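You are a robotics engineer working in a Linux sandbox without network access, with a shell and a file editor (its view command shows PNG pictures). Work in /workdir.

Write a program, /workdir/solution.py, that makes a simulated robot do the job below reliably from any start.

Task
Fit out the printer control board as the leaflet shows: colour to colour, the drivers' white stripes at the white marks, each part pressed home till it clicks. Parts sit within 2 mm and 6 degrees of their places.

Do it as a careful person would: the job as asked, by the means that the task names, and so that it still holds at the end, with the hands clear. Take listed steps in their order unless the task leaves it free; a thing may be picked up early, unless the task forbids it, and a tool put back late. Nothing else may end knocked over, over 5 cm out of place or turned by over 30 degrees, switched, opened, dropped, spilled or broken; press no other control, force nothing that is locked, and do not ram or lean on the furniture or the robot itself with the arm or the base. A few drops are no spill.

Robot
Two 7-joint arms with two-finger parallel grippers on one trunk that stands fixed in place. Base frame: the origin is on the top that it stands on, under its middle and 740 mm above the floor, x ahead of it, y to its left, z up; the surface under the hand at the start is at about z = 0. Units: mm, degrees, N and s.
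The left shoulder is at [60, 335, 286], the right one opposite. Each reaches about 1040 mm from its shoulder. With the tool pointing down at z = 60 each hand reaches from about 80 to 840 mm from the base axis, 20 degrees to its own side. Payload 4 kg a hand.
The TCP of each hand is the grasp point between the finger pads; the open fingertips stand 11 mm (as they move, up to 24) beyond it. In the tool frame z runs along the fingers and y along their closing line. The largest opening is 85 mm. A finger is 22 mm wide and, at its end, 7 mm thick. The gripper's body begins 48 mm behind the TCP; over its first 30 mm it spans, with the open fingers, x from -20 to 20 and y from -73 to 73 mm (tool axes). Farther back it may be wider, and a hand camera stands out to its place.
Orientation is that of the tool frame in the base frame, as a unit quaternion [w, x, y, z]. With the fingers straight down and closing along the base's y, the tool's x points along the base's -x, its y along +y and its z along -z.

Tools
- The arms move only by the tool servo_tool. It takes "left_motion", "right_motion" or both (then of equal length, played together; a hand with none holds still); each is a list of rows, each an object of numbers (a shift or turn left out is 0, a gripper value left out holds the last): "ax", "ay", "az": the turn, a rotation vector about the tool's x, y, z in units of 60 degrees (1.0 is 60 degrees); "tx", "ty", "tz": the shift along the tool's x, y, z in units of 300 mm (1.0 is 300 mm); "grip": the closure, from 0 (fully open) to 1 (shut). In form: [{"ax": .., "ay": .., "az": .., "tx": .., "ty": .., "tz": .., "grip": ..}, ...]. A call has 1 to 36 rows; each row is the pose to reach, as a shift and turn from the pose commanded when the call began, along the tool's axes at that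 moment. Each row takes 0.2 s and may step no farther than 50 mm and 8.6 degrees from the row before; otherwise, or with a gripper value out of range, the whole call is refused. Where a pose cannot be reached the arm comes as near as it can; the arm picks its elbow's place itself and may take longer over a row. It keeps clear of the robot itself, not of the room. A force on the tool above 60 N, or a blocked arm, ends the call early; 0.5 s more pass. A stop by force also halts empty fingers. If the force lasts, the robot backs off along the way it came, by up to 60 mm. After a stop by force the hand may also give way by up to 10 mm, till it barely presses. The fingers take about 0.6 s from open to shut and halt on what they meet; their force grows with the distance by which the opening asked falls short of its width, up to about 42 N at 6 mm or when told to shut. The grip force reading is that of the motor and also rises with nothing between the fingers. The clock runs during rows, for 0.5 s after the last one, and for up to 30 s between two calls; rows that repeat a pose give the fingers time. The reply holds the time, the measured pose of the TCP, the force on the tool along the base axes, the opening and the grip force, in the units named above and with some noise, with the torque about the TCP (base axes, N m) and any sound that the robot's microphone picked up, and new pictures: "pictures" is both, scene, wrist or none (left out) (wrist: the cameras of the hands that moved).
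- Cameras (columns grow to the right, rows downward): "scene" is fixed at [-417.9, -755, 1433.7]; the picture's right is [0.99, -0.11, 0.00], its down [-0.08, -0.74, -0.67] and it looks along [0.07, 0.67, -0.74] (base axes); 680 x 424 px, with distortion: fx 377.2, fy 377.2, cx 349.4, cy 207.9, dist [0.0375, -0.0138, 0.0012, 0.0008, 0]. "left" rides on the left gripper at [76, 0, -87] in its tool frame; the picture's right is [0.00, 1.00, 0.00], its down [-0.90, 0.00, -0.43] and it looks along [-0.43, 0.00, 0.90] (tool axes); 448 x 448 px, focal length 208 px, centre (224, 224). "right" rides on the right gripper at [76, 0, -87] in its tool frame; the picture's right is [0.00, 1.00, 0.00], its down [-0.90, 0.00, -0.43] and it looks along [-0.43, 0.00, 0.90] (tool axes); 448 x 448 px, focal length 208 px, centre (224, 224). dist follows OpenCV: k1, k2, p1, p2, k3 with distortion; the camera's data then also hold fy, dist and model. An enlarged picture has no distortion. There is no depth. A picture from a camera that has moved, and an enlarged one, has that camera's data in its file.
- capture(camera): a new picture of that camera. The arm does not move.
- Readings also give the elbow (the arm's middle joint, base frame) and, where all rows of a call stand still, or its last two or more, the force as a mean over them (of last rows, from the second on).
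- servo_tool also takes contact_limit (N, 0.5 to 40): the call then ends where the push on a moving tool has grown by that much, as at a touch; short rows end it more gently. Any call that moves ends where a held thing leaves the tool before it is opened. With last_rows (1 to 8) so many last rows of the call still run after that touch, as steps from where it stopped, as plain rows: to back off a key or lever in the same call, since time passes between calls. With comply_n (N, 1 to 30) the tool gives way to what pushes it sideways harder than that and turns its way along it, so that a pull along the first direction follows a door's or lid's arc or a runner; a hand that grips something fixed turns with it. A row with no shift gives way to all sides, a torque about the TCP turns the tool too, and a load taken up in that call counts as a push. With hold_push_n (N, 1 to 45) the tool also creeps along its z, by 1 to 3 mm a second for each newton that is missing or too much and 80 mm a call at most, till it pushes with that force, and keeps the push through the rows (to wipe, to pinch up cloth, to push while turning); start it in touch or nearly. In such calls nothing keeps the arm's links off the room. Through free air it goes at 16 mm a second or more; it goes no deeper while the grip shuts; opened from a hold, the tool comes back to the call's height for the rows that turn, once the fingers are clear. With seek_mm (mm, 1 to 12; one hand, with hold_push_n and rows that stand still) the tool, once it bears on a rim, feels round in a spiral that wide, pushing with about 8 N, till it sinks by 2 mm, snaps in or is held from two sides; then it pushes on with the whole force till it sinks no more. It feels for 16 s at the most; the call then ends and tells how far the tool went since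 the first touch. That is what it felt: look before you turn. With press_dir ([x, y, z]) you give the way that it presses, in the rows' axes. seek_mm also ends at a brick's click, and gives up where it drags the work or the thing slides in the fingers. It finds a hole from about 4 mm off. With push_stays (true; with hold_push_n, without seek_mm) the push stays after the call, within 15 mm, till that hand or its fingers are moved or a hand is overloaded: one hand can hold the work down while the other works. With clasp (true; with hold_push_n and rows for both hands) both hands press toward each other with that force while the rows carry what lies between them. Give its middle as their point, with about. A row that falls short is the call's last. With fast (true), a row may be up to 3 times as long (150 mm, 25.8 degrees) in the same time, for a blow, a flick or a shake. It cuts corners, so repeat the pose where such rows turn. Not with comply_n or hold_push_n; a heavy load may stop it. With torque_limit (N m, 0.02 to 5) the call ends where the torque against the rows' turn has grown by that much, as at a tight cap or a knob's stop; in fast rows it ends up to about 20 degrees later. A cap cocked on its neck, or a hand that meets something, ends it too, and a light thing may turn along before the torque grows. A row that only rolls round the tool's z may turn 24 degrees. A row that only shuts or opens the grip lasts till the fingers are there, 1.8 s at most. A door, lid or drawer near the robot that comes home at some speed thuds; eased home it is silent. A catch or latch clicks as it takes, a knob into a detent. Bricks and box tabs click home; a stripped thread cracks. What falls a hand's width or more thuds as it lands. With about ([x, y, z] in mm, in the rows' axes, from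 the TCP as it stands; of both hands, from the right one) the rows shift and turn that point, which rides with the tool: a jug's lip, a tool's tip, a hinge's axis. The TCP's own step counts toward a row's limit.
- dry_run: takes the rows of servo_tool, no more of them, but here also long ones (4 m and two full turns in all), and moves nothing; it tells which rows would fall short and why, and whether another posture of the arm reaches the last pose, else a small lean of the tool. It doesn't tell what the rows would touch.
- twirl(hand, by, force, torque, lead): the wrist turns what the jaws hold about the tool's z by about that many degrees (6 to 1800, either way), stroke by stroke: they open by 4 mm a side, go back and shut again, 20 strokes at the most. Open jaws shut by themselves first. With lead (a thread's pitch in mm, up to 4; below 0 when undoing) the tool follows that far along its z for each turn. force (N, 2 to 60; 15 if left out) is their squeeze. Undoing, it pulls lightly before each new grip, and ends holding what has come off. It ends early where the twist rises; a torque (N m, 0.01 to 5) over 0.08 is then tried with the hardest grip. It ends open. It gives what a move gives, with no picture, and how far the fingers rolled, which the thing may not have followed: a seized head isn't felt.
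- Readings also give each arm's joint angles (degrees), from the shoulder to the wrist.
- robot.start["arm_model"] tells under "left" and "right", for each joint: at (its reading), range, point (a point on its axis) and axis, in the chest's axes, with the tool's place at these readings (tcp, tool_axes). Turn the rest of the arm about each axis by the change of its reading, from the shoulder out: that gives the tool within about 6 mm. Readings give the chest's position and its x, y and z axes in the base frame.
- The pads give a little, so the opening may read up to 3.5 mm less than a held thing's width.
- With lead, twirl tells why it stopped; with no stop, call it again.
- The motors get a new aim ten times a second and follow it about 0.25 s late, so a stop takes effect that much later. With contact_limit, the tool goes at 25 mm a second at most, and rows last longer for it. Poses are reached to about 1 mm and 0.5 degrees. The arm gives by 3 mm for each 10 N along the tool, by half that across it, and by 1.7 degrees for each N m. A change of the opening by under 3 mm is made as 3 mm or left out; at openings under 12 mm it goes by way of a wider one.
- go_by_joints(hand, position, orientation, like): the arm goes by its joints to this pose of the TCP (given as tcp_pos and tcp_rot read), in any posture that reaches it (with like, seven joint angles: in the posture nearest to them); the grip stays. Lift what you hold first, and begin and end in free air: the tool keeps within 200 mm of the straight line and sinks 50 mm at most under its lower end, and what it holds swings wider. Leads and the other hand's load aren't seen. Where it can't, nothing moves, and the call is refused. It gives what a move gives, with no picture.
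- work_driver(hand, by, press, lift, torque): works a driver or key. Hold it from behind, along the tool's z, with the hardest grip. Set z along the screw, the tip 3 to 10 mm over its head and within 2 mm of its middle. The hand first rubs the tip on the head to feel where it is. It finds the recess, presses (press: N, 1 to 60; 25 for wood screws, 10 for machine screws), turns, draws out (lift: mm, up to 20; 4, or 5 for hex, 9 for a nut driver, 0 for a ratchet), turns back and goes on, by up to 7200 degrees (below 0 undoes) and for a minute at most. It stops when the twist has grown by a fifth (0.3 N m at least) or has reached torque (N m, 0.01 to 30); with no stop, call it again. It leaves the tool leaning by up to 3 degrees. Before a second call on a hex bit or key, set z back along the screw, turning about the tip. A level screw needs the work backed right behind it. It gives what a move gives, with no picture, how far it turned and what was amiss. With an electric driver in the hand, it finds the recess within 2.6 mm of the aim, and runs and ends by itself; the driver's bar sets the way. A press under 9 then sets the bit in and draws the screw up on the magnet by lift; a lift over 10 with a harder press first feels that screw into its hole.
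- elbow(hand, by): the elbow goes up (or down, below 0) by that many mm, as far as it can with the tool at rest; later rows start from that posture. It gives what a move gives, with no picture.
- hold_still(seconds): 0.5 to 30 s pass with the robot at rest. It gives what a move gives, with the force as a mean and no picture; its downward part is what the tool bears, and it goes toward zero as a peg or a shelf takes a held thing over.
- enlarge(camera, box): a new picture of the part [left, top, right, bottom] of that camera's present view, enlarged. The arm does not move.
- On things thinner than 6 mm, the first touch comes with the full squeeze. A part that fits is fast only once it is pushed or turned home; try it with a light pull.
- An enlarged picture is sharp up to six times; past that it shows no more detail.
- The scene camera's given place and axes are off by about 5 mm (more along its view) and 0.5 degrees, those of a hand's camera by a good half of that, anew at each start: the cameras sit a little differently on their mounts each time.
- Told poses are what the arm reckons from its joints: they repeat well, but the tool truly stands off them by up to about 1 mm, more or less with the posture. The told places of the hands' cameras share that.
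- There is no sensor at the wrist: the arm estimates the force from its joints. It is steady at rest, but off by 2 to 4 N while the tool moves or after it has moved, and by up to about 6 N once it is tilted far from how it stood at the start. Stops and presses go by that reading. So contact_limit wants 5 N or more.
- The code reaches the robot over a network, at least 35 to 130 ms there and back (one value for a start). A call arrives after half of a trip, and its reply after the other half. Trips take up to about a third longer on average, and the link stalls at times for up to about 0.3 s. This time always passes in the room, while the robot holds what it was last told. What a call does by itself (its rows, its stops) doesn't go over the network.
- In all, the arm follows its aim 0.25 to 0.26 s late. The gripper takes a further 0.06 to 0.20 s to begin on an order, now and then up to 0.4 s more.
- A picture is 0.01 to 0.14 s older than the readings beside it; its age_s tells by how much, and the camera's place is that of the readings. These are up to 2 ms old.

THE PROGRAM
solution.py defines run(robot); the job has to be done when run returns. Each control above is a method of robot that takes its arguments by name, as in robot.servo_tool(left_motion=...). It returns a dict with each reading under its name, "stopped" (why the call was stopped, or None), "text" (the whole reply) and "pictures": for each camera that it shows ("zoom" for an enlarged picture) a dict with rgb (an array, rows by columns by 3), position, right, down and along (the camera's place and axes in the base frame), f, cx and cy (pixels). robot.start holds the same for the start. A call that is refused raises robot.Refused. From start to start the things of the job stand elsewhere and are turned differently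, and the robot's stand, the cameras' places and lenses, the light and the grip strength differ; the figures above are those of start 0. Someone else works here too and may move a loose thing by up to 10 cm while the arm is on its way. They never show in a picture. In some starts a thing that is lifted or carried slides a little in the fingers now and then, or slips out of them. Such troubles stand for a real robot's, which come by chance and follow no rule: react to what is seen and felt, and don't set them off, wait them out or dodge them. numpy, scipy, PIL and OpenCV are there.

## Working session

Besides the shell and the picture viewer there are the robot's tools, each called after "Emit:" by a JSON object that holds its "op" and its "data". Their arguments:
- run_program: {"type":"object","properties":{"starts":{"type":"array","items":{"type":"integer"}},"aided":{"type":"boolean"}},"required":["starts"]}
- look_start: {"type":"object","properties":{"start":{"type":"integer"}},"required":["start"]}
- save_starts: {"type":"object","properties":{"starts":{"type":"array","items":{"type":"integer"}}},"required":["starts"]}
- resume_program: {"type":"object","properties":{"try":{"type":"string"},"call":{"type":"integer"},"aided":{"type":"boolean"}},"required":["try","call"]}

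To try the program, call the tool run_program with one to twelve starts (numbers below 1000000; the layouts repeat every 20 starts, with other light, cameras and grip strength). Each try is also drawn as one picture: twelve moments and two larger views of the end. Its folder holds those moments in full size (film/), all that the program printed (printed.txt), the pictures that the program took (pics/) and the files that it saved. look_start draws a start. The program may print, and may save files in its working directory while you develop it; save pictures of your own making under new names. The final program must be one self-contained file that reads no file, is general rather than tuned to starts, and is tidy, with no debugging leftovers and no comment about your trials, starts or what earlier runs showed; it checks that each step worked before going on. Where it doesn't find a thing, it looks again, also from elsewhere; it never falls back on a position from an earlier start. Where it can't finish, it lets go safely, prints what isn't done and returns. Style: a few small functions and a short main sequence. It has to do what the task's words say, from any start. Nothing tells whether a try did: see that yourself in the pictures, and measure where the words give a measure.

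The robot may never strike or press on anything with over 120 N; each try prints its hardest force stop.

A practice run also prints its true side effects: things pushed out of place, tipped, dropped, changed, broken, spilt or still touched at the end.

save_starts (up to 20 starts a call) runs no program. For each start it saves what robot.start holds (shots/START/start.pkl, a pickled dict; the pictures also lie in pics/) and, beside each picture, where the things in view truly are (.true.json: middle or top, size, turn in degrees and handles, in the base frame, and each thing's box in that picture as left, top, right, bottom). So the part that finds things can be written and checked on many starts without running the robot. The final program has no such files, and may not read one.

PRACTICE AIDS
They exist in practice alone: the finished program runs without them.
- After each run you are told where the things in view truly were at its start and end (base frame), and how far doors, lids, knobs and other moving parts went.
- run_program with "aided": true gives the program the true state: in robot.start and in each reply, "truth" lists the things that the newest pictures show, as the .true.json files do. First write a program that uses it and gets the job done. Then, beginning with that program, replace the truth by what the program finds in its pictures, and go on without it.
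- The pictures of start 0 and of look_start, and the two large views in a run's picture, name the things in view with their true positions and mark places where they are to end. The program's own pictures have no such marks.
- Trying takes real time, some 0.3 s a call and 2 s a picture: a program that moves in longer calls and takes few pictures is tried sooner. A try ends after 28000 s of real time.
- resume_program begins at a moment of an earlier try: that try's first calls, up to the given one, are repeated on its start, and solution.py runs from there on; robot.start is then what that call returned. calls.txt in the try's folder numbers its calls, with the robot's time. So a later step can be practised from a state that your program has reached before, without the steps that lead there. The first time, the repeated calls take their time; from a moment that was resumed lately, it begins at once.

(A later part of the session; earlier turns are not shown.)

```bash
cd /workdir && cat src/e_arm.py src/a_geom.py
```

```text
# ---------------------------------------------------------------- arms

DOWN = pose(turn=(0, 180, 0))
MOUNT = pose((76.35, 0, -87), (0, -25.5, 0)) @ pose(turn=(0, 0, 90))
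TABLE_CLEAR = 68


class Setback(Exception):
    """A step did not work; the caller looks again and retries."""


def tool_pose(at, yaw, lean=(0, 0, 0)):
    """The tool pointing down, leaned (about y: above 0 lifts the camera), then turned about the vertical."""
    return pose(at, (0, 0, yaw)) @ pose(turn=lean) @ DOWN


def yaw_of(T):
    """The turn of tool poses about the vertical."""
    return np.degrees(np.arctan2(-T[..., 1, 0] - T[..., 0, 1], T[..., 1, 1] - T[..., 0, 0]))


def lean_of(T):
    return np.degrees(np.arccos(np.clip(-T[..., 2, 2], -1, 1)))


def tip_length(width):
    """How far the fingertips stand beyond the TCP."""
    return np.interp(width, [0, 12, 17, 25, 34, 51, 68, 85], [24.1, 24.5, 24.4, 24, 23.2, 20.8, 16.8, 11])


def hand_boxes(width):
    """The hand as boxes in the tool frame; the first four are the fingers."""
    t, w = tip_length(width), width / 2
    boxes = []
    for s in (-1, 1):
        boxes += [[(-11, s * w, t - 38), (11, s * (w + 7), t)], [(-8, s * (w + 7), t - 44), (8, s * (w + 14), t - 6)]]
    for s in (-1, 1):
        boxes += [[(-16, s * w, t - 58), (16, s * (w + 28), t - 39)], [(-19, s * w / 2, t - 76), (19, s * (w + 42), t - 58)]]
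    boxes += [[(-20, -73, -110), (20, 73, -48)], [(-55, -40, -150), (40, 40, -86)], [(40, -16, -130), (102, 16, -83)],
              [(40, -46, -185), (85, 46, -135)], [(-48, -48, -360), (48, 48, -150)]]
    return np.sort(np.array(boxes, float), axis=1)


def clearance(boxes, T, bodies, shifts=np.zeros((1, 3))):
    """For each shift of the boxes at pose T, their least gap (below 0: overlap) to the bodies, up to 10 mm."""
    least = np.full(len(shifts), 10.0)
    mid, half = boxes.mean(1), (boxes[:, 1] - boxes[:, 0]) / 2
    for others, B in bodies:
        rel = inv(B) @ T
        A = rel[:3, :3].T
        crossed = (A[:, None, [1, 2, 0]] * np.eye(3)[:, [2, 0, 1]] - A[:, None, [2, 0, 1]] * np.eye(3)[:, [1, 2, 0]]).reshape(9, 3)
        axes = unit(np.vstack([np.eye(3), A, crossed[np.linalg.norm(crossed, axis=1) > 0.05]])).T
        apart = (apply(rel, mid) @ axes)[:, None] - others.mean(1) @ axes
        span = (half @ np.abs(A @ axes))[:, None] + (others[:, 1] - others[:, 0]) / 2 @ np.abs(axes)
        moves = shifts @ B[:3, :3] @ axes
        near = (np.abs(apart) - span - np.abs(moves).max(0)).max(2) < 10
        if near.any():
            least = np.minimum(least, (np.abs(apart[near] + moves[:, None]) - span[near]).max(2).min(1))
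    return least


def between(stations, step, turn):
    """Poses along stations given as (x, y, z, yaw, lean vector), at most step and turn apart."""
    poses = []
    for a, b in zip(stations, stations[1:]):
        d = b - a
        count = int(np.ceil(max(np.linalg.norm(d[:3]) / step, np.linalg.norm(d[3:]) / turn, 1e-6)))
        poses += [tool_pose(s[:3], s[3], s[4:]) for s in a + d * np.arange(1, count + 1)[:, None] / count]
    return poses


def station(T):
    return np.r_[T[:3, 3], yaw_of(T), turn_of(pose(turn=(0, 0, -yaw_of(T))) @ T @ DOWN)]


class Arm:
    """One arm with its hand and camera."""

    def __init__(self, robot, side, scenery):
        self.robot, self.side, self.scenery = robot, side, scenery
        start = robot.start
        points = np.array(start["arm_model"][side]["point"]) + start["chest position"]
        self.shoulder = points[1]
        self.upper, self.fore = np.linalg.norm(points[3] - points[1]), np.linalg.norm(points[5] - points[3])
        self.hand = np.linalg.norm(np.array(start["arm_model"][side]["tcp"]) + start["chest position"] - points[5])
        self.mirror = 1 if start["arm_model"][side]["axis"][0][2] > 0 else -1
        self.columns = [(self.shoulder[:2], 190), (self.shoulder[:2] * [1, -1], 190), (np.array(start["chest position"][:2]), 130)]
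        self.sag = 0.0  # how far the fingertips truly stand below their told height
        self.grasp = self.held = None  # what the hand holds, and its pose in the tool's frame
        self.parked = False
        self.clicks = 0  # parts heard to snap in, less those heard to pop out
        self.read(start)
        self.aim = self.home = self.tool
        self.mount = MOUNT
        self.lens = start["pictures"][side]
        self.white = table_white(self.lens["rgb"])

    def read(self, reply):
        w, x, y, z = reply[self.side + "_tcp_rot"]
        self.tool = pose(reply[self.side + "_tcp_pos"], Rotation.from_quat([x, y, z, w]).as_rotvec(degrees=True))
        self.tool[2, 3] -= self.sag
        self.width = reply[self.side + "_grip_width"]
        self.force = np.array(reply[self.side + "_wrist_force"])
        self.joints = np.array(reply[self.side + "_joint angles"])
        self.elbow = np.array(reply[self.side + "_elbow"])
        self.reply = reply
        self.clicks += sum(1 if sound == "snap" else -1 for sound in re.findall(r"snap|\bpop", str(reply.get("heard", ""))))

    def rows(self, poses):
        rows, last = [], np.zeros(3)
        for T in poses:
            step = inv(self.aim) @ T
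            turn = turn_of(step)
            turn = min((turn, turn - 360 * unit(turn)), key=lambda option: np.linalg.norm(option - last))
            rows.append(dict(zip(("tx", "ty", "tz", "ax", "ay", "az"), map(float, np.r_[step[:3, 3] / 300, turn / 60]))))
            last = turn
        return rows

    def send(self, poses, opening=None, **options):
        rows = self.rows(poses)
        if opening is not None:
            rows = [dict(row, grip=float(np.clip(1 - opening / 85, 0, 1))) for row in rows]
        self.read(self.robot.servo_tool(**{self.side + "_motion": rows}, **options))
        self.aim = self.tool if self.reply["stopped"] else poses[-1]

    def play(self, poses, opening=None, **options):
        """Run the tool through these poses in free air; True if nothing stopped it."""
        for i in range(0, len(poses), 20):
            length = gap(self.aim, poses[i:i + 20][-1])[0]
            self.send(poses[i:i + 20], opening, **options)
            distance, angle = gap(self.aim, self.tool)
            error = np.r_[(self.tool - self.aim)[:3, 3], turn_of(self.tool @ inv(self.aim))]
            self.aim = nudged(self.aim, error if distance > 1 or angle > 1 else error / 4, self.aim[:3, 3])
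            if self.reply["stopped"] or distance > 3 + 0.012 * length or angle > 2:
                return False
        return True

    def move(self, T, step=40.0, settle=0, **options):
        """Go straight to a pose near by."""
        a, b = station(self.aim), station(T)
        b[3] = a[3] + wrap(b[3] - a[3])
        return self.play(between([a, b], step, 8) + [T] * settle, **options)

    def grip(self, opening):
        self.send([self.aim], opening)

    def check_hold(self):
        if self.width < self.grasp.width - 6:
            part, self.grasp = self.grasp.part, None
            part.lose(self.tool[:3, 3])
            raise Setback(f"the {part.name} slipped out")

    def boxes(self):
        """The hand and what it holds."""
        if not self.grasp:
            return hand_boxes(self.width)
        points = apply(self.held, corners(self.grasp.part.shape.boxes))
        return np.concatenate([hand_boxes(self.grasp.width), [[points.min(0), points.max(0)]]])

    def wrist(self, T):
        """From the shoulder to the wrist."""
        return T[..., :3, 3] - self.hand * T[..., :3, 2] - self.shoulder

    def highest_elbow(self, T):
        d, ahead = np.linalg.norm(self.wrist(T), axis=-1, keepdims=True), unit(self.wrist(T))
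        along = (d * d + self.upper ** 2 - self.fore ** 2) / (2 * d)
        return along * ahead + np.sqrt(np.maximum(self.upper ** 2 - along ** 2, 0)) * unit(UP - ahead[..., 2:] * ahead)

    def strain(self, T):
        """0 where the arm reaches these poses with ease, 1 and more where it cannot."""
        d = np.linalg.norm(self.wrist(T), axis=-1)
        bend = np.degrees(np.arccos(np.clip((unit(self.wrist(T) - self.highest_elbow(T)) * T[..., :3, 2]).sum(-1), -1, 1)))
        crowding = [room - np.linalg.norm(T[..., :2, :] @ point - column, axis=-1) for column, room in self.columns
                    for point in ((0, 0, 0, 1), (0, 0, -150, 1), (0, 0, -300, 1), (60, 0, -110, 1))]
        return np.max([0 * d, (300 - d) / 45, (d - 660) / 55, (bend - 90) / 22, np.max(crowding, axis=0) / 60], axis=0)

    def winding(self, T):
        """The tool's yaw from the arm's own heading; the last joint allows about 0 to 360 degrees of it."""
        return (yaw_of(T) - np.degrees(np.arctan2(self.wrist(T)[..., 1], self.wrist(T)[..., 0]))) % 360

    def awkwardness(self, T):
        lean, strain = lean_of(T), self.strain(T)
        cost = (lean / 50) ** 2 + 1.5 * strain + np.maximum(0, np.abs(self.winding(T) - 180) - 140) / 80
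        return np.where((lean > 63) | (strain > 1), np.inf, cost)

    def shortfall(self, poses):
        """Why the arm could not run through these poses, or None."""
        return self.robot.dry_run(**{self.side + "_motion": self.rows(poses[:36])}).get(self.side + " hand would fall short")

    def reaches(self, T):
        why = self.shortfall([T])
        return not why or "another posture of the arm reaches" in why

    def over(self, T, extra=0):
        """The pose T, raised till the hand and its load are higher than all on the trays and the board."""
        return shifted(T, max(0, TABLE_CLEAR + extra - apply(T, corners(self.boxes()))[:, 2].min()) * UP)

    def routes(self, T, bodies):
        """Ways to T that rise over the things on the table, cross and come down."""
        a, b = station(self.aim), station(T)
        short = wrap(b[3] - a[3])
        wound = self.mirror * self.joints[6] - wrap(self.winding(self.aim) + short - self.winding(T))
        turns = sorted((short, short - np.sign(short) * 360), key=lambda turn: max(abs(wound + turn), 172))
        for extra, upright, turn in itertools.product((0, 70, 150), (False, True), turns):
            b[3] = a[3] + turn
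            a2, b2 = a.copy(), b.copy()
            a2[2], b2[2] = self.over(self.aim, extra)[2, 3], self.over(T, extra)[2, 3]
            a3, b3 = (s * [1, 1, 1, 1, 0, 0, 0] for s in (a2, b2))
            cross = [a2, a3, b3, b2] if upright else [a2, b2]
            if all(clearance(self.boxes(), P, bodies)[0] > 8 for P in between(cross, 40, 15)):
                yield [a] + cross + [b.copy()]

    def travel(self, T, bodies, opening=None):
        """Go to T without touching the bodies, from a posture with the elbow well up."""
        if self.parked or (self.elbow - self.shoulder - self.highest_elbow(self.tool))[2] < -110:
            self.change_posture(T)
        for fresh in (False, True):
            for stations in itertools.islice(self.routes(T, bodies), 8):
                if not self.shortfall(between(stations, 150, 35)):
                    if self.play(between(stations, 42, 8) + [T], opening=opening) and (gap(T, self.tool)[0] < 1 or self.move(T)):
                        return
                    raise Setback(f"the {self.side} arm was stopped on its way")
            if not fresh:
                self.change_posture(T)
        raise Setback(f"the {self.side} arm finds no way")

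    def heading(self, T):
        x, y, _ = T[:3, 3] - self.shoulder
        return np.degrees(np.arctan2(y, x))

    def swing(self, heading, distance, height, winding):
        """High over the table, go by the joints into the plain elbow-up posture; True if that worked."""
        self.move(shifted(self.aim, (0, 0, max(0, 230 - self.aim[2, 3]))))
        goal = tool_pose(apply(pose((*self.shoulder[:2], 0), (0, 0, heading)), (distance, 0, height)), heading + winding)
        like = [self.mirror * heading, 20, 0, 95, 0, 65, self.mirror * np.clip(winding - 180, -170, 170)]
        x, y, z, w = Rotation.from_matrix(goal[:3, :3]).as_quat().tolist()
        try:
            self.read(self.robot.go_by_joints(hand=self.side, position=goal[:3, 3].tolist(), orientation=[w, x, y, z],
                                              like=np.array(like).tolist()))
        except self.robot.Refused:
            return False
        self.aim, self.parked = self.tool, False
        return not self.reply["stopped"]

    def change_posture(self, T):
        self.swing(self.heading(T), np.clip(np.linalg.norm((T[:3, 3] - self.shoulder)[:2]), 330, 480), 260, self.winding(T))

    def park(self, bodies):
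        """Wait high up near the own shoulder, a little outward of where the hand stood at the start."""
        heading = self.heading(self.home) + 40 * np.sign(self.shoulder[1])
        at = apply(pose((*self.shoulder[:2], 0), (0, 0, heading)), (250, 0, 450))
        if np.linalg.norm(at - self.tool[:3, 3]) > 20 and not self.swing(heading, 250, 450, 180):
            self.travel(tool_pose(at, heading + 180), bodies)
        self.parked = True

    def viewpoint(self, target, distance, yaw, lean=0, above=10):
        """The tool pose that shows the target from that distance, so many degrees above the picture's middle."""
        T = tool_pose((0, 0, 0), yaw, (0, lean, 0))
        a = np.radians(above)
        return shifted(T, target - apply(T @ self.mount, distance * np.array([0, -np.sin(a), np.cos(a)])))

    def view(self, picture):
        """A view from the present pose; the picture's axes tell the tool's turn more finely than the readings."""
        axes = Rotation.from_matrix(np.array([picture[k] for k in ("right", "down", "along")]).T).as_matrix()
        self.tool = self.tool.copy()
        self.tool[:3, :3] = axes @ MOUNT[:3, :3].T
        return View(picture, self.tool @ self.mount, self.white, [(self.boxes()[:9], self.tool)] + self.scenery)

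    def wide(self):
        return self.view(self.robot.capture(camera=self.side)["pictures"][self.side])

    def zoom(self, target, radius):
        """An enlarged picture of a ball around the target."""
        x, y, z = apply(inv(self.tool @ self.mount), target)
        size = np.array(np.shape(self.lens["rgb"])[1::-1])
        half = np.clip(self.lens["f"] * radius * np.linalg.norm([x, y, z]) / z ** 2, size[0] / 12, size.min() / 2.05)
        u, v = np.clip(self.lens["f"] * np.array([x, y]) / z + [self.lens["cx"], self.lens["cy"]], half, size - half)
        box = [float(b) for b in (u - half, v - half, u + half, v + half)]
        return self.view(self.robot.enlarge(camera=self.side, box=box)["pictures"]["zoom"])

import contextlib
import functools
import itertools
import re

import cv2
import numpy as np
from scipy.optimize import least_squares
from scipy.spatial import KDTree
from scipy.spatial.transform import Rotation


# ---------------------------------------------------------------- poses (4 x 4 matrices, mm and degrees)

def pose(at=(0, 0, 0), turn=(0, 0, 0)):
    """A pose from a place and a rotation vector."""
    T = np.eye(4)
    T[:3, :3] = cv2.Rodrigues(np.radians(np.array(turn, float)))[0]
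    T[:3, 3] = at
    return T


def turn_of(T):
    return Rotation.from_matrix(T[:3, :3]).as_rotvec(degrees=True)


def inv(T):
    out = np.eye(4)
    out[:3, :3] = T[:3, :3].T
    out[:3, 3] = -T[:3, :3].T @ T[:3, 3]
    return out


def apply(T, points):
    return np.asarray(points, float) @ T[:3, :3].T + T[:3, 3]


def shifted(T, by):
    return pose(by) @ T


def gap(A, B):
    """Distance and angle between two poses."""
    return np.linalg.norm(A[:3, 3] - B[:3, 3]), np.linalg.norm(turn_of(inv(A) @ B))


def wrap(angle):
    return (angle + 180) % 360 - 180


def unit(v):
    return v / np.maximum(np.linalg.norm(v, axis=-1, keepdims=True), 1e-9)
```

```bash
cd /workdir && cat src/b_shapes.py; cat dev/pushes.py; cat dev/dbg.py dev/dbg2.py dev/dbg3.py
```

```text
# ---------------------------------------------------------------- shapes of the things

UP = np.array([0, 0, 1.0])


class Shape:
    """A body as boxes, with points along the edges that a camera can see of it."""

    def __init__(self, spacing=0.8):
        self.spacing = spacing
        self.boxes = np.zeros((0, 2, 3))
        self.edges = np.zeros((0, 13))  # point, tangent, the two faces' normals, rounding
        self.skins = []  # corners, normal (of a flat patch), whether it has the part's colour

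    def line(self, a, b, n1, n2, radius=0.0):
        length = np.linalg.norm(b - a)
        count = int(np.clip(round(length / self.spacing) - 1, 1, 40))
        s = (np.arange(count)[:, None] + 1) / (count + 1)
        rest = np.r_[(b - a) / length, n1, n2, radius]
        self.edges = np.vstack([self.edges, np.c_[a + s * (b - a), np.tile(rest, (count, 1))]])

    def box(self, x, y, z, size, coloured=False, radius=0.0, edges="all"):
        """A box with its middle at x, y, from z upward; edges: 'all', 'upper', 'top' or None."""
        half = np.array(size, float) / 2
        mid = np.array([x, y, z + half[2]])
        self.boxes = np.concatenate([self.boxes, [[mid - half, mid + half]]])
        if coloured is not None:
            self.skins.append((corners(self.boxes[-1:]), None, coloured))
        E = np.eye(3)
        for (i, j, k), sj, sk in itertools.product(((0, 1, 2), (1, 2, 0), (2, 0, 1)), (-1, 1), (-1, 1)):
            n1, n2 = sj * E[j], sk * E[k]
            if edges and (n1 + n2)[2] >= {"all": -1, "upper": 0, "top": 1}[edges]:
                at = mid + (n1 + n2) * (half - radius)
                self.line(at - E[i] * (half - radius), at + E[i] * (half - radius), n1, n2, radius)

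    def patch(self, mid, size, normal=UP, coloured=False):
        """A rectangle of another colour on a face."""
        mid, normal = np.array(mid, float), np.array(normal, float)
        u, v = (np.eye(3)[i] * size[k] / 2 for k, i in enumerate(np.flatnonzero(normal == 0)))
        ring = [mid - u - v, mid + u - v, mid + u + v, mid - u + v]
        self.skins.append((np.array(ring), normal, coloured))
        for a, b in zip(ring, ring[1:] + ring[:1]):
            self.line(a, b, normal, normal)

    def circle(self, x, y, z, r):
        """A disc of another colour on a top face."""
        a = np.linspace(0, 2 * np.pi, int(2 * np.pi * r / self.spacing), endpoint=False)
        out, up = np.c_[np.cos(a), np.sin(a), 0 * a], np.tile(UP, (len(a), 1))
        self.skins.append((out * r + [x, y, z], UP, False))
        self.edges = np.vstack([self.edges, np.c_[out * r + [x, y, z], np.cross(up, out), up, up, 0 * a]])


def corners(boxes):
    return boxes[:, list(itertools.product((0, 1), repeat=3)), np.arange(3)].reshape(-1, 3)


def driver_shape(colour):
    s = Shape()
    for x in (-6.35, 6.35):
        s.box(x, 0, 6, (2.54, 20.32, 2.5))
        for i in range(8):
            s.box(x, (i - 3.5) * 2.54, 0, (0.8, 0.8, 6), coloured=None)
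    s.box(0, 0, 8.5, (15.24, 20.32, 1.6), True, 0.1)
    s.patch((0, 8.45, 10.12), (14.6, 3))
    s.patch((0, -2, 10.12), (8.1, 8.1), coloured=colour == "yellow")  # the gold pad
    return s


def heatsink_shape():
    s = Shape(1.0)
    s.box(0, 0, 0, (13, 13, 2), None)
    for x, y in itertools.product((-5.5, -1.83, 1.83, 5.5), repeat=2):
        s.box(x, y, 2, (2, 2, 10), None, edges="upper" if max(abs(x), abs(y)) > 5 else "top")
    s.skins.append((corners(np.array([[(-6.3, -6.3, 0), (6.3, 6.3, 11.5)]])), None, True))
    return s


def fuse_shape():
    s = Shape(0.6)
    for y in (-4.65, 4.65):
        s.box(0, y, 0, (0.8, 5.2, 6.5))
    s.box(0, 0, 6.5, (5, 19, 12.5), True, 0.5)
    return s


def block_shape(poles):
    s = Shape()
    s.box(0, 0, 0, (5.08 * poles, 7, 8.5), True, 0.6)
    s.box(0, 0, 8, (5.08 * poles, 13, 12), True, 0.4)
    for x in (np.arange(poles) - (poles - 1) / 2) * 5.08:
        s.circle(x, 0, 20.2, 1.9)
        s.patch((x, -6.7, 14), (3.2, 4), (0, -1, 0))
    return s


def radio_shape():
    s = Shape()
    s.box(0, 0, 0, (10, 3, 6.5), edges=None)
    s.box(0, 0, 6.5, (12, 6, 2.5), edges=None)
    s.box(0, 0, 9, (18, 24, 1.6), True, 0.2)
    s.box(0, 0, 10.6, (15, 16, 3.2), False, 0.3, "upper")
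    return s


def fan_shape():
    s = Shape(1.5)
    s.box(0, 0, 0, (88, 44, 12), True)
    for side in (-1, 1):
        s.patch((side * 22, 0, 12.02), (39, 39))
        s.patch((side * 22, 0, -0.02), (39, 39), -UP)
        s.box(side * 53, 0, 0, (18, 14, 5), True, edges="top")
        s.box(side * 70, 0, 0, (12.5, 12.5, 7.9), None, edges=None)
        s.circle(side * 70, 0, 8, 8.7)
        ring = s.skins.pop()[0]
        s.skins.append((np.vstack([ring, ring * [1, 1, 0]]), None, True))
        s.circle(side * 70, 0, 8.02, 3.9)
    return s


PCB, RIM, HOLDER = 14.6, 23.05, 16.5
DRIVER_PLACES = {"red": -42, "green": -14, "blue": 14, "yellow": 42}
SOCKETS = [(colour, x + d, 28, (4.7, 22.9), (2.7, 20.9)) for colour, x in DRIVER_PLACES.items() for d in (-6.35, 6.35)] + [
    ("green", -64, -30, (25, 11.7), (22.5, 9.15)), ("orange", -28, -30, (19.9, 11.7), (17.4, 9.15)),
    ("red", 4, -30, (6.9, 20.7), (3.1, 16.9)), ("blue", 30, -30, (6.9, 20.7), (3.1, 16.9)),
    (None, 64, -30, (14.3, 7.3), (12.1, 5.1))]


def board_shape():
    s = Shape(2.0)
    s.box(0, 0, 0, (220, 150, 8), None, edges=None)
    s.box(0, 0, 8, (170, 110, PCB - 8), None, edges="top")
    for colour, x, y, outer, mouth in SOCKETS:
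        s.box(x, y, PCB, (*outer, RIM - PCB), colour, edges="upper")
        s.patch((x, y, RIM), mouth, coloured=colour)
    for x in DRIVER_PLACES.values():
        s.patch((x, 43.5, PCB), (16.1, 3.1))
        s.box(x, 7, PCB, (5, 5, 6.3), None, edges=None)
        s.circle(x, 7, 21, 2.65)
    for side in (-1, 1):
        s.box(side * 70, 28, PCB, (13, 13, 25.8), None, edges=None)
        s.box(side * 70, 28, 40.6, (6.5, 6.5, 9.9), None, edges=None)
        s.circle(side * 70, 28, 40.55, 6.6)
        s.circle(side * 70, 28, 50.55, 2.5)
        s.circle(side * 80, 50, 16.5, 2.5)
        s.circle(side * 80, -50, 16.5, 2.5)
    s.box(-72, -4, PCB, (12, 12, 6.9), None, edges="upper")
    s.box(79, -4, PCB, (12, 9, 3.25), None, edges="top")
    s.box(0, -7, PCB, (14, 14, 1.3), None, edges="top")
    return s


def tray_shape(holders):
    """A wooden parts board with its black holders."""
    s = Shape(3.0)
    s.box(0, 0, 0, (170, 220, 8), edges="top")
    for x, y, size in holders:
        s.box(x, y, 8, (*size, HOLDER - 8), edges="top")
    return s


BOARD = board_shape()
TRAYS = [tray_shape([(x, y, (8, 17)) for x in (-40, 40) for y in (-75, -25)]),
         tray_shape([(60, -70, (8.1, 22)), (20, -70, (8.1, 22)), (-45, -75, (27.5, 14.2)), (-45, -20, (22.4, 14.2)), (40, -18, (17.2, 10.2))])]
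SIDES = [(0, 0, 0), (180, 0, 0), (90, 0, 0), (-90, 0, 0), (0, 90, 0), (0, -90, 0)]


class Part:
    """A part: its shape, its seat on the board, and where it is believed to be."""

    def __init__(self, colour, kind, shape, seat, travel, body, axes, turns, rests):
        self.name, self.colour, self.kind, self.shape = f"{colour} {kind}", colour, kind, shape
        self.seat = pose(seat)
        self.travel = travel  # from the mouth of its socket to home
        self.body = np.array([(-body[0] / 2, -body[1] / 2, body[2]), (body[0] / 2, body[1] / 2, body[3])])  # where it is gripped
        self.axes = axes  # along which the fingers may close on it, the better first
        self.turns = [pose(turn=(0, 0, a)) for a in range(0, 360, 360 // turns)]  # turns that leave it the same
        self.rests = [pose(turn=turn) for turn in rests]  # the ways it can lie
        points = corners(shape.boxes)
        self.middle = (points.min(0) + points.max(0)) / 2
        self.radius = np.linalg.norm(points - self.middle, axis=1).max()
        self.top = points[:, 2].max()
        self.T, self.last_seen = None, None  # its pose while it lies loose; where to look for it first
        self.inserted = self.done = False
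        self.proud = 0  # how high it stands over home
        self.presses = self.stuck = 0  # how often it has been pressed; how often there was no way to take it
        self.failed_grasps = []

    def centre(self):
        return apply(self.T, self.middle)

    def lose(self, near):
        self.T, self.last_seen, self.inserted, self.done = None, np.r_[near[:2], 12], False, False


def leaflet_parts():
    """The parts in the order of the leaflet's steps."""
    drivers = [Part(c, "driver", driver_shape(c), (x, 28, RIM - 6), 6, (15.24, 20.32, 6, 10.1), (1, 0), 1, SIDES)
               for c, x in DRIVER_PLACES.items()]
    heatsinks = [Part(c, "heatsink", heatsink_shape(), (x, 27, RIM + 4.1), 0, (13, 13, 0, 12), (1, 0), 4, SIDES[:3])
                 for c, x in DRIVER_PLACES.items()]
    fuses = [Part(c, "fuse", fuse_shape(), (x, -30, RIM - 6.5), 6.5, (5, 19, 6.5, 19), (1, 0), 2, SIDES[:3] + SIDES[4:5])
             for c, x in (("red", 4), ("blue", 30))]
    blocks = [Part(c, "terminal block", block_shape(poles), (x, -30, RIM - 8), 8, (5.08 * poles, 13, 8, 20), (0, 1), 1, SIDES)
              for c, x, poles in (("green", -64, 4), ("orange", -28, 3))]
    radio = Part("purple", "radio module", radio_shape(), (64, -30, RIM - 6.5), 6.5, (18, 24, 6.5, 10.6), (1, 0), 2,
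                 SIDES[:2] + [(41, 0, 0), (0, 66, 0)])
    fan = Part("teal", "fan bridge", fan_shape(), (0, 28, 40.6), 10, (88, 44, 0, 12), (1,), 2, SIDES[:1])
    return drivers + heatsinks + fuses + blocks + [radio, fan]

import sys,glob,re
for kind in sys.argv[2].split(','):
  print('##',kind)
  for f in sorted(sum((glob.glob(f'/workdir/runs/{r}*/log.txt') for r in sys.argv[1].split(',')),[])):
    part=None; out=''; lean=''
    for l in open(f).read().splitlines()+['==']:
        if l.startswith('=='):
            if out: print(f.split('/')[-2].replace('_start','/'),part[:3],out[:175])
            part=l[3:]; out=''
        if part and kind in part:
            m=re.match(r' plan.*final.*goal \[(.*?)\]',l)
            if m: out+=' L%d'%float(m.group(1).split()[5])
            m=re.match(r'  push (\d+) from (\S+) .* to (\S+) \[(.*?)\] (clicked)?',l)
            if m and not out.endswith('*'): out+=f" {'|' if int(m.group(1))<28 else 'P' if m.group(1)=='53' else ''}{m.group(3)}@{float(m.group(4).split()[2]):.0f}{'*' if m.group(5) else ''}"
            if 'HEARD pop' in l: out+=' pop'
            if 'SETBACK' in l: out+=' X'


import json, pickle, time, builtins
np.set_printoptions(precision=2,suppress=True,linewidth=170)
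_log=open('log.txt','w')
def log(*a): builtins.print(*a,file=_log,flush=True)
_n=[0]
def save(name,v,*things):
    _n[0]+=1; name=f'{_n[0]:03d}_'+name.replace(' ','_')
    pickle.dump(dict(v.__dict__,soft=None,hsv=None,clear=None,ridges=None,extra=LAST.pop('extra',None),things=[T for s,T in things]),open(name+'.pkl','wb'))
    im=cv2.resize(np.ascontiguousarray(v.rgb[:,:,::-1]),None,fx=2,fy=2,interpolation=cv2.INTER_CUBIC)
    for (s,T),c in zip(things,[(255,0,255),(0,255,255),(255,255,0)]*9):
        for u in v.outline(s,T)[1]: cv2.circle(im,tuple(np.round((u*2+.5)*16).astype(int)),18,c,-1,cv2.LINE_AA,4)
    cv2.imwrite(name+'.jpg',im); return name
_play=Arm.play
def play(self,poses,opening=None,**o):
    ok=_play(self,poses,opening,**o)
    if not ok and not o: log('PLAY FAILED',self.side,station(poses[-1]),station(self.tool),self.joints,self.force)
    return ok
Arm.play=play
_sw=Arm.swing
def sw(self,*a):
    j=self.joints; ok=_sw(self,*a); log('  swing',self.side,np.array(a).round(),ok,j.round()); return ok
Arm.swing=sw
_rd=Arm.read; ELB={}; LAST={}
def rd(self,reply):
    _rd(self,reply); ELB.setdefault(self.side,[]).append(np.r_[self.elbow,self.joints,self.tool[:3,3]]); LAST['t']=reply['t']
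    if reply.get('stopped') and 'as much as was asked' not in str(reply['stopped']): log('    STOPPED',reply['stopped'],'t',reply['t'])
    if reply.get('heard'): log('    HEARD',reply['heard'],'t',reply['t'])
Arm.read=rd
def elbows():
    for k,v in ELB.items(): log('elbow',k,np.min(v,0)[:10].round(),np.max(v,0)[:10].round())
def _sb(self,*a): Exception.__init__(self,*a); log('SETBACK',*a,'t',LAST['t'])
Setback.__init__=_sb
def state(bench): return dict(board=bench.board,trays=[(TRAYS.index(s),T) for s,T in bench.trays],scenery=bench.scenery,parts={p.name:p.T for p in bench.parts},mounts=[a.mount for a in bench.arms],sags=[a.sag for a in bench.arms])
_id=identify
def identify(bench,looks):
    miss=bench.missing(); t=time.process_time()
    _n[0]+=1; pickle.dump(dict(state(bench),looks=[(c,[[dict(v.__dict__,soft=None,hsv=None,clear=None,ridges=None) for v in s] for s in st]) for c,st in looks]),open(f'{_n[0]:03d}_look.pkl','wb'))
    _id(bench,looks)
    log('identify',_n[0],[(c.round(),[len(s) for s in st]) for c,st in looks],'%.0fs'%(time.process_time()-t),'missing',[p.name for p in bench.missing()])
    for p in miss:
        if p.T is not None: log('    found',p.name,p.centre().round(1),'up',p.T[2,:3],'yaw %.0f'%np.degrees(np.arctan2(p.T[1,0],p.T[0,0])))
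_rec=recognise
def recognise(part,point,*a):
    r=_rec(part,point,*a)
    if r[0]>.45: log('      try',part.name,point.round(),'%.2f'%r[0])
    return r
_fr=feel_rim
def feel_rim(b,a): s=_fr(b,a); log('sag',a.side,'%.2f'%s,(inv(MOUNT)@a.mount)[:3,3]); return s
_sib=sight_board
def sight_board(b,a,*k): r=_sib(b,a,*k); log('  sight',a.side,'%.2f'%r[1],station(b.board@DOWN)[:4]); return r


def _wrap(name, before=None, after=None):
    f=globals()[name]
    def g(*a,**k):
        s=before(*a,**k) if before else None
        r=f(*a,**k)
        if after: after(r,s,*a,**k)
        return r
    globals()[name]=g
def off(A,B): D=inv(A)@B; return np.r_[D[:3,3],turn_of(D)].round(1)+0
def show(g): return f"{g.arm.side:5} {'final' if g.final else 'REST '} cost {g.cost:.2f} axis {g.axis} open+{g.opening-g.width:.0f} touch {int(g.touch)} start {station(g.start@g.G).round()[:6]+0} goal {station(g.goal@g.G).round()[:6]+0}"
T0=time.time()
def _fp(b,p): LAST['part']=p; log('==',p.name,'t',LAST['t'],'real %.0f'%(time.time()-T0)); pickle.dump(state(b),open(f"state_{b.parts.index(p):02d}.pkl",'wb'))
_wrap('fit_part',_fp)
_wrap('plan',lambda *a: time.time(),lambda r,s,b,p: log(' plan',show(r) if r else 'NO WAY','%.0fs'%(time.time()-s)))
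def _loc(r,s,b,p,T,v,span): log('  locate',save('loc '+p.name,v,(p.shape,r[0]),(BOARD,b.board),*b.trays),off(T,r[0]),'match %.2f like %.2f'%(r[1],b.likeness(p,r[0],v)),'twin %.2f'%b.likeness(p,r[0]@pose(turn=(0,0,180)),v) if len(p.turns)==1 else '')
_wrap('locate',None,_loc)
_wrap('track_trays',lambda b,v: list(b.trays),lambda r,s,b,v: [log('  tray',off(x[1],y[1])[[0,1,5]]) for x,y in zip(s,b.trays) if x[1] is not y[1]])
_wrap('lower',None,lambda r,s,arm,T,*a: log('  lower %.1f'%r,(arm.tool-T)[:2,3].round(1),'stop' if arm.reply['stopped'] else ''))
_wrap('drag_clear',None,lambda r,s,b,p: log('  DRAGGED to',p.last_seen))
_wrap('pick',None,lambda r,s,b,g: log('  picked w %.1f of %.1f'%(g.arm.width,g.width)))
def _th(r,s,arm,v):
    p=arm.grasp.part; log('  held',(apply(arm.held,p.middle)-apply(s,p.middle)).round(1)+0,turn_of(arm.held@inv(s)).round(1)+0,'match %.2f'%edge_match(p.shape,arm.tool@arm.held,[v]),'w',arm.width); LAST['held']=(p.shape,arm.tool@arm.held); LAST['extra']=dict(name=p.name,tool=arm.tool,prior=s,width=arm.grasp.width,mount=arm.mount)
_wrap('track_held',lambda arm,v: arm.held,_th)
def _tb(r,s,b,v,span):
    n=save('aim',v,(BOARD,b.board),LAST.pop('held')) if 'held' in LAST else ''
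    log('  board',n,r,off(s,b.board)[[0,1,2,5]],'match %.2f'%edge_match(BOARD,b.board,[v]))
_wrap('track_board',lambda b,v,s: b.board,_tb)
def _pu(r,s,b,arm,rest,limit,depth):
    p=LAST["part"]
    h=(arm.tool@arm.held)[2,3]-p.seat[2,3] if arm.grasp else arm.tool[2,3]-p.seat[2,3]-p.top-tip_length(0)
    log('  push',limit,'from %.1f'%(h+s[0]-arm.tool[2,3]),s[1].round(),'to %.1f'%h,(arm.force-rest).round(),'clicked' if b.clicked() else '','w',arm.width)
_wrap('push',lambda b,arm,rest,*a: (arm.tool[2,3],arm.force-rest),_pu)
_wrap('wrong_way_round',None,lambda r,s,b,p,T,v: len(p.turns)==1 and p.inserted and log('  way round',save('way '+p.name,v,(p.shape,T)),r,'%.2f %.2f'%(b.likeness(p,T,v),b.likeness(p,T@pose(turn=(0,0,180)),v))))
_adv=advance
def advance(b,p):
    try: _adv(b,p)
    except b.robot.Refused as e: log('REFUSED',e); raise
_run=run
def run(robot):
    try: _run(robot)
    finally:
        elbows(); log('END t',LAST['t'],'real %.0f'%(time.time()-T0))
        L=open('log.txt').read(); print('setbacks',L.count('SETBACK'),'refused',L.count('REFUSED'),'snaps',L.count('snap'),'gave up',L.count('GAVE UP'),L.splitlines()[-1])


cv2.setNumThreads(1)
TRUTH={}; CUR={}
def tname(p): return {'driver':p.colour+' stepper driver','heatsink':p.colour+' heat sink','radio module':'radio module','fan bridge':'fan bridge'}.get(p.kind,p.name)
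class Proxy:
    def __init__(s,r): s.r=r; s.start=r.start; s.Refused=r.Refused; s.note(r.start); s.spent={}
    def note(s,reply):
        for t in reply.get('truth') or []:
            t=dict({'yaw':0,'tilt':0},**t); o=TRUTH.get(t['name']); c=np.array(t['centre'])
            if o and t['name']!=CUR.get('name') and (np.abs(c-o['centre']).max()>2.5 or (abs(wrap(t['yaw']-o['yaw']))>4 and t['tilt']<45)):
                log('    MOVED',t['name'],o['centre'],o['yaw'],o['tilt'],'->',t['centre'],t['yaw'],t['tilt'],'t',o['t'],reply.get('t'))
            TRUTH[t['name']]=dict(t,t=reply.get('t'))
    def __getattr__(s,k):
        f=getattr(s.r,k)
        def g(**a):
            t=time.time(); r=f(**a); e=s.spent.setdefault(k,[0,0]); e[0]+=1; e[1]+=time.time()-t; s.note(r); return r
        return g
def terr(p,T,frame=np.eye(4)):
    t=TRUTH.get(tname(p))
    return '' if not t else f"TRUE {((np.array(t['centre'])-apply(T,p.middle))@frame[:3,:3]).round(1)+0} yaw {t['yaw']:.0f} tilt {t['tilt']}/{np.degrees(np.arccos(np.clip(T[2,2],-1,1))):.0f}"
def _th3(r,s,arm,v):
    p=arm.grasp.part
    if TRUTH: log('       ',terr(p,arm.tool@arm.held,arm.tool)); LAST['extra']['truth']=TRUTH.get(tname(p))
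_wrap('track_held',None,_th3)
_wrap('locate',None,lambda r,s,b,p,*a: TRUTH and log('       ',terr(p,r[0])))
_fit3=fit_part; _adv3=advance
def advance(b,p):
    CUR['n']+=1
    if CUR['n']>10 or time.time()-T0>6000: raise KeyError
    _adv3(b,p)
def fit_part(b,p):
    CUR.update(name=tname(p),n=0)
    try: _fit3(b,p)
    except (Setback,KeyError): log('GAVE UP',p.name)
_run3=run
def run(robot):
    robot=Proxy(robot)
    try: _run3(robot)
    finally: log('spent',{k:(v[0],round(v[1])) for k,v in robot.spent.items()},'cpu %.0f'%time.process_time(),'rss',__import__('resource').getrusage(0).ru_maxrss//1024)
```

```bash
cd /workdir && python3 dev/pushes.py 020,021 radio,fuse,block; cat src/c_vision.py
```

```text
## radio
020/0 pur  L25 |6.2@11 |1.6@11*
020/16 pur  L40 |4.4@11 1.0@16*
020/2 pur  L15 |6.0@12 |6.3@14 |4.4@19 1.5@18*
020/3 pur  L30 |4.3@13 1.2@12*
020/4 pur  L-10 X L60 |6.0@11 |7.2@16 |6.9@18 |8.1@23 |6.6@24 |1.6@18*
020/5 pur  L0 |5.5@13 |4.8@15 1.6@14*
020/7 pur  L-20 |5.4@13 |8.0@16 |7.8@19 |6.5@22 |6.9@26 |7.2@29 X L20 |5.3@13 |6.4@14 |5.9@20 |6.8@20 |1.8@11*
020/9 pur  L0 |4.5@11 1.0@15*
021/1 pur  L20 |5.8@14 0.9@14*
021/10 pur  L0 |5.4@13 5.2@29 |5.3@15 5.3@29 |6.0@19 5.9@29 |3.2@22 0.7@20*
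021/11 pur  L0 |6.7@13 |6.4@15 1.9@15*
021/12 pur  L0 X L25 |5.9@13 4.9@28 X L0 |5.2@12 0.8@30 P5.3@54 L0 |4.9@13 1.5@30 P5.5@54 L0 |5.4@12 1.4@30
021/3 pur  L30 |4.7@12 0.1@16*
021/5 pur  L0 X X L30 |4.0@11 0.3@14*
021/6 pur  L0 |5.0@12 1.3@8*
021/8 pur  L0 |4.8@11 -0.4@15*
## fuse
020/0 red  L40 |3.5@12 0.1@14*
020/0 blu  L-30 X L-30 |5.1@11 |8.0@15 |8.1@18 |4.1@21 1.0@20*
020/16 red  X X X X X X X X X X
020/16 blu  L50 |4.6@13 0.5@16*
020/2 red  L40 |5.1@12 |5.5@15 |3.1@12*
020/2 blu  L45 |5.0@11 1.4@14*
020/3 red  X X X X X X X X X X
020/3 blu  L55 |5.5@11 |5.4@16 1.9@17*
020/4 red  L45 |1.5@10*
020/4 blu  L40 |3.6@12 1.0@13*
020/5 red  X X X X X X X X X X
020/5 blu  L40 |1.9@13 0.1@30 X L45 |3.6@12 1.1@11*
020/7 red  L45 |4.8@13 0.8@14*
020/7 blu  L-15 |4.2@11 0.5@17*
020/9 red  L40 |5.7@13 |4.8@14 0.6@19*
020/9 blu  L-35 |6.9@11 |5.4@14 |3.9@18 -0.1@22*
021/1 red  L50 |5.6@12 0.7@19*
021/1 blu  L20 |2.2@12 -0.4@13*
021/10 red  L45 |4.3@12 0.1@13*
021/10 blu  L-30 |1.0@11*
021/11 red  L40 |7.5@11 |7.9@14 |2.6@12*
021/11 blu  L45 |4.2@14 1.8@12*
021/12 red  L-30 |5.3@14 0.4@19*
021/12 blu  L40 |4.6@12 0.5@14*
021/3 red  L45 |5.7@12 1.2@18*
021/3 blu  L25 |-4.9@13 -6.5@28 X L0 X L30 X L50 |5.7@12 3.3@29 X X X X X
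021/5 red  L45 |3.4@12 -0.8@15*
021/5 blu  L40 |3.2@12 0.8@12*
021/6 red  L40 |3.7@13 -1.1@17*
021/6 blu  L45 |3.9@12 0.3@16*
021/8 red  L45 |3.1@12 -0.4@16*
021/8 blu  L50 |4.0@11 1.0@11*
## block
020/0 gre  X L45 |2.6@11 1.2@21*
020/0 ora  L40 X L40 |2.3@13 1.1@22*
020/16 gre  L20 X L-15 |1.7@12 0.7@16*
020/16 ora  L0 |1.7@12 0.4@21*
020/2 gre  L40 |1.6@13 0.8@18*
020/2 ora  L45 |3.1@13 3.0@28 P0.8@20*
020/3 gre  L45 |2.6@12 1.6@25*
020/3 ora  X L45 |3.2@13 3.2@30 P1.2@18*
020/4 gre  L40 |5.8@12 5.8@30 P1.1@19*
020/4 ora  L40 |1.3@13 0.3@16*
020/5 gre  L45 |4.2@13 3.3@17*
020/5 ora  X L45 X L45 |8.9@12 |8.2@14 |0.7@18*
020/7 gre  L45 |2.0@12*
020/7 ora  L0 |1.6@11 0.7@26*
020/9 gre  L40 |2.2@12 1.0@22*
020/9 ora  L55 X L45 X L45 |2.5@12 1.2@22*
021/1 gre  L45 |2.1@12 1.2@17*
021/1 ora  L45 |4.3@12 3.1@17*
021/10 gre  L45 |3.1@11 3.1@30 P0.8@29*
021/10 ora  L40 |1.6@12 0.7@25*
021/11 gre  L45 |2.7@11 1.5@22*
021/11 ora  L40 |2.2@13 1.4@22*
021/12 gre  L0 |6.7@13 0.1@10*
021/12 ora  X L40 |2.1@12 1.1@18*
021/3 gre  L45 |0.3@13 -0.7@24*
021/3 ora  L45 |3.0@13 2.9@28 P1.0@17*
021/5 gre  L45 |2.9@13 2.9@29 P0.8@19*
021/5 ora  L45 |2.6@12 2.6@29 P0.8@17*
021/6 gre  L45 |2.2@11 0.9@22*
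021/6 ora  L45 |3.3@12 3.2@28 P0.8@25*
021/8 gre  L45 |2.9@12 1.8@23*
021/8 ora  L0 |1.6@12 0.4@24*

# ---------------------------------------------------------------- pictures

# hue range and least saturation, once the table is made grey
COLOURS = {"red": (-18, 9, 0.25), "orange": (10, 27, 0.58), "wood": (22, 42, 0.25), "yellow": (41, 66, 0.35),
           "green": (78, 150, 0.2), "teal": (161, 195, 0.28), "blue": (200, 238, 0.25), "purple": (246, 300, 0.2)}


def table_white(rgb):
    """The colour of the grey table: the commonest pale colour in a wide picture."""
    pixels = cv2.blur(np.asarray(rgb, np.float32), (5, 5))[::3, ::3].reshape(-1, 3)
    pixels = pixels[(pixels.min(1) > 50) & (pixels.min(1) > 0.65 * pixels.max(1))]
    tint = pixels / pixels.mean(1, keepdims=True)
    white = np.median(tint, axis=0)
    for width in (0.08, 0.04, 0.03):
        white = np.average(tint, axis=0, weights=np.exp(-((tint - white) ** 2).sum(1) / width ** 2) + 1e-9)
    return white


def hidden(points, eye, boxes, slack=0.1):
    """Which points do the boxes hide from the eye (all in the boxes' frame)?"""
    ray = eye - points
    ray = np.where(np.abs(ray) < 1e-6, 1e-6, ray)[:, None]
    a, b = (boxes[:, 0] + slack - points[:, None]) / ray, (boxes[:, 1] - slack - points[:, None]) / ray
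    near, far = np.minimum(a, b).max(2), np.maximum(a, b).min(2)
    return ((near < far) & (far > 0) & (near < 1)).any(1)


class View:
    """A picture with its camera's pose T; the screens (hand, leaflet) and the blockers are bodies in the way."""

    def __init__(self, picture, T, white, screens):
        self.rgb, self.T, self.white = np.asarray(picture["rgb"]), T, white
        self.screens, self.blockers = screens, []
        self.f, self.c = picture["f"], np.array([picture["cx"], picture["cy"]]) - 0.5
        self.soft = cv2.GaussianBlur(self.rgb.astype(np.float32), (0, 0), 0.8)
        self.hsv = cv2.cvtColor(self.soft / white.astype(np.float32), cv2.COLOR_RGB2HSV)

    def project(self, points):
        p = (points - self.T[:3, 3]) @ self.T[:3, :3]
        return self.c + self.f * p[..., :2] / np.maximum(p[..., 2:], 1)

    def ray(self, uv):
        return unit(np.insert((np.asarray(uv) - self.c) / self.f, 2, 1, axis=-1) @ self.T[:3, :3].T)

    def on_plane(self, uv, z):
        ray = self.ray(uv)
        return self.T[:3, 3] + ray * (z - self.T[2, 3]) / np.minimum(ray[..., 2:], -0.05)

    def pixel_size(self, point):
        return (point - self.T[:3, 3]) @ self.T[:3, 2] / self.f

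    def inside(self, uv, margin=0):
        return ((uv >= margin) & (uv <= np.array(self.rgb.shape[1::-1]) - 1 - margin)).all(-1)

    def shows(self, points):
        return self.inside(self.project(points), 4) & self.unhidden(points, self.screens + self.blockers, 0.1)

    def unhidden(self, points, bodies, slack):
        return ~np.any([hidden(apply(inv(B), points), apply(inv(B), self.T[:3, 3]), boxes, slack) for boxes, B in bodies], axis=0)

    def mask(self, colour):
        """From 0 to 1, how surely each pixel has this colour."""
        low, high, saturation = COLOURS[colour]
        hue, sat, value = cv2.split(self.hsv)
        within = (high - low) / 2 - np.abs(wrap(hue - (low + high) / 2))
        strength = sat * value - (24 if colour == "wood" else 12)
        return np.clip(np.minimum.reduce([within / 4, (sat - saturation) / 0.12, strength / 6]) + 0.5, 0, 1)

    def clear(self):
        """1 where no screen is in the way."""
        v, u = np.mgrid[4:self.rgb.shape[0]:8, 4:self.rgb.shape[1]:8]
        free = self.unhidden(self.on_plane(np.c_[u.ravel(), v.ravel()], 0), self.screens, -4)
        return cv2.resize(free.reshape(u.shape).astype(np.float32), self.rgb.shape[1::-1], interpolation=cv2.INTER_NEAREST)

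    def ridges(self):
        """The pixels that lie on edges, and their weights."""
        gx, gy = (cv2.Sobel(self.soft, -1, *d) / 4 for d in ((1, 0), (0, 1)))
        v, u = np.nonzero(cv2.Canny((4 * gx).astype(np.int16), (4 * gy).astype(np.int16), 12, 24, L2gradient=True))
        return np.c_[u, v], np.clip((np.hypot(gx[v, u], gy[v, u]).max(1) - 3) / 8, 0, 1)

    def from_above(self, image, centre, half, step, z):
        """The image laid on the level z: rows run along the base's x, columns along its y."""
        x, y = np.mgrid[-half:half:step, -half:half:step]
        return sample(image, self.project(np.stack([x + centre[0], y + centre[1], 0 * x + z], -1)), cv2.BORDER_CONSTANT)

    def outline(self, shape, T):
        """The edge points of a shape that show in this view: body points, pixels, normals in the picture."""
        eye = apply(inv(T), self.T[:3, 3])
        core, tangent, n1, n2, radius = np.split(shape.edges, [3, 6, 9, 12], axis=1)
        ray = unit(eye - core)
        f1, f2 = (ray * n1).sum(1), (ray * n2).sum(1)
        side = unit(np.cross(ray, tangent))
        side *= np.sign((side * (n1 + n2)).sum(1))[:, None]
        points = core + radius * np.where((np.minimum(f1, f2) > 0)[:, None], unit(n1 + n2), side)
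        keep = np.flatnonzero((np.maximum(f1, f2) > 0.05) & self.shows(apply(T, points)))
        keep = keep[~hidden((core + radius * (n1 + n2))[keep], eye, shape.boxes)]
        uv = self.project(apply(T, points[keep]))
        along = self.project(apply(T, points[keep] + 0.1 * tangent[keep])) - uv
        return points[keep], uv, unit(along)[:, ::-1] * [1, -1]

    def find_edges(self, uv, normal, reach):
        """For each edge point, how far along its normal the picture has an edge, and a weight."""
        if not len(uv):
            return np.zeros(0), np.zeros(0)
        s = np.arange(-2 * reach - 3, 2 * reach + 4) / 2
        line = uv[:, None] + s[:, None] * normal[:, None]
        along = normal[:, None, ::-1] * [1.2, -1.2]
        colour = sum(sample(self.soft, line + k * along) for k in (-1, 0, 1)) / 3
        step, s = np.linalg.norm(colour[:, 2:] - colour[:, :-2], axis=2), s[2:-2]
        peak = (step[:, 1:-1] >= step[:, :-2]) & (step[:, 1:-1] >= step[:, 2:])
        k = np.argmax(peak * np.sqrt(step[:, 1:-1]) * np.exp(-0.5 * (s / reach) ** 2), axis=1)
        a, b, c = (step[np.arange(len(k)), k + d] for d in range(3))
        offset = s[k] + np.clip(0.25 * (a - c) / np.minimum(a - 2 * b + c, -1e-3), -0.25, 0.25)
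        return offset, peak.any(1) * np.clip((b - 2) / 6, 0, 1)

    def paint(self, shape, T, origin=0, scale=1, size=None, colour=True):
        """Where a shape would show this colour (True: a part's own; "any": any at all)."""
        canvas = np.zeros(size or self.rgb.shape[:2], np.uint8)
        eye = apply(inv(T), self.T[:3, 3])
        layers = [(np.abs(eye[2] - ring[:, 2].mean()) if normal is None else -1, i) for i, (ring, normal, _) in enumerate(shape.skins)
                  if normal is None or (eye - ring[0]) @ normal > 0]
        for _, i in sorted(layers, reverse=True):
            ring, _, paint = shape.skins[i]
            uv = np.round((self.project(apply(T, ring)) - origin) * scale * 16).astype(np.int32)
            cv2.fillConvexPoly(canvas, cv2.convexHull(uv), int(colour in ("any", paint)), cv2.LINE_8, 4)
        return canvas


def sample(image, uv, border=cv2.BORDER_REPLICATE):
    uv = uv.astype(np.float32)
    return cv2.remap(image, uv[..., 0], uv[..., 1], cv2.INTER_LINEAR, borderMode=border)


def nudged(T, x, pivot, axes=np.eye(3)):
    """The pose T, shifted by x[:3] and turned by x[3:] about the pivot, along the given axes."""
    return pose(pivot + axes @ x[:3], axes @ x[3:]) @ pose(-pivot) @ T


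def fit(shape, T, views, spread, prior=None, axes=np.eye(3), reaches=(5, 3, 2, 2)):
    """Refine a pose by the shape's edges; spread tells how far it may lie from the prior (3 shifts, 3 turns)."""
    prior = T if prior is None else prior
    middle = shape.edges[:, :3].mean(0)
    pivot = apply(prior, middle)
    x = np.r_[axes.T @ (apply(T, middle) - pivot), axes.T @ turn_of(T @ inv(prior))]
    for reach in reaches:
        found = []
        for view in views:
            points, uv, normal = view.outline(shape, nudged(prior, x, pivot, axes))
            offset, weight = view.find_edges(uv, normal, reach)
            found.append((view, points, uv + offset[:, None] * normal, normal, weight))

        def misses(x):
            T = nudged(prior, x, pivot, axes)
            return np.concatenate([((view.project(apply(T, p)) - uv) * n).sum(1) for view, p, uv, n, _ in found])

        slope = np.stack([misses(x + 0.01 * e) - misses(x) for e in np.eye(6)], 1) / 0.01
        stiffness = np.diag(4 / np.square(spread, dtype=float))
        for _ in range(4):
            miss = misses(x)
            weight = np.concatenate([f[4] for f in found]) / (1 + (miss / (0.3 * reach)) ** 2) ** 2
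            x = x - np.linalg.solve(slope.T * weight @ slope + stiffness, slope.T @ (weight * miss) + stiffness @ x)
    return nudged(prior, x, pivot, axes)


def edge_match(shape, T, views):
    """The share of the shape's visible edge points that lie on edges of the pictures."""
    hits = []
    for view in views:
        offset, weight = view.find_edges(*view.outline(shape, T)[1:], 3)
        hits.append(weight * np.exp(-0.5 * (offset / 0.8) ** 2))
    hits = np.concatenate(hits)
    return hits.sum() / (len(hits) + 5)


def edges_explained(shape, T, views):
    """The share of the pictures' edges within the shape's outline that the shape accounts for."""
    hits = total = 0
    for view in views:
        uv, weight = view.ridges
        within = cv2.dilate(view.paint(shape, T, colour="any"), np.ones((5, 5)))[uv[:, 1], uv[:, 0]] * view.clear[uv[:, 1], uv[:, 0]]
        _, at, normal = view.outline(shape, T)
        if len(at):
            distance, nearest = KDTree(at).query(uv[within > 0])
            off = np.abs(((uv[within > 0] - at[nearest]) * normal[nearest]).sum(1))
            hits += weight[within > 0] @ ((off < 1.8) & (distance < 2 + shape.spacing / view.pixel_size(T[:3, 3])))
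        total += weight @ within
    return hits / (total + 5)


def search(shape, T, view, span, turns=(0,), axis=UP, depths=(0,)):
    """The pose whose edges match best: within span mm across the view, among the turns about the axis and the depths."""
    pivot = apply(T, shape.edges[:, :3].mean(0))
    size = view.pixel_size(pivot)
    gx, gy = (cv2.Sobel(view.soft, -1, *d) / 4 for d in ((1, 0), (0, 1)))
    pad = int(span / size) + 2
    maps = [np.linalg.norm(gx * np.cos(a) + gy * np.sin(a), axis=2) for a in np.arange(12) * np.pi / 12]
    maps = np.array([cv2.GaussianBlur(np.pad(np.sqrt(np.minimum(m, 50)), pad + 1), (0, 0), 0.8) for m in maps])
    du, dv = np.mgrid[-pad:pad + 1:1 + pad // 25, -pad:pad + 1:1 + pad // 25].reshape(2, -1)
    best = (0, T)
    for turn, depth in itertools.product(turns, depths):
        tried = nudged(T, np.r_[depth * unit(pivot - view.T[:3, 3]), axis * turn], pivot)
        _, uv, normal = view.outline(shape, tried)
        every = slice(None, None, 1 + len(uv) // 500)
        u, v = np.round(uv[every].T).astype(int) + pad + 1
        way = np.round(np.arctan2(normal[every, 1], normal[every, 0]) * 12 / np.pi).astype(int) % 12
        score = maps[way, v + dv[:, None], u + du[:, None]].sum(1) / (len(u) + 5)
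        k = np.argmax(score)
        if score[k] > best[0]:
            best = (score[k], shifted(tried, view.T[:3, :2] @ [du[k], dv[k]] * size))
    return best[1]
```

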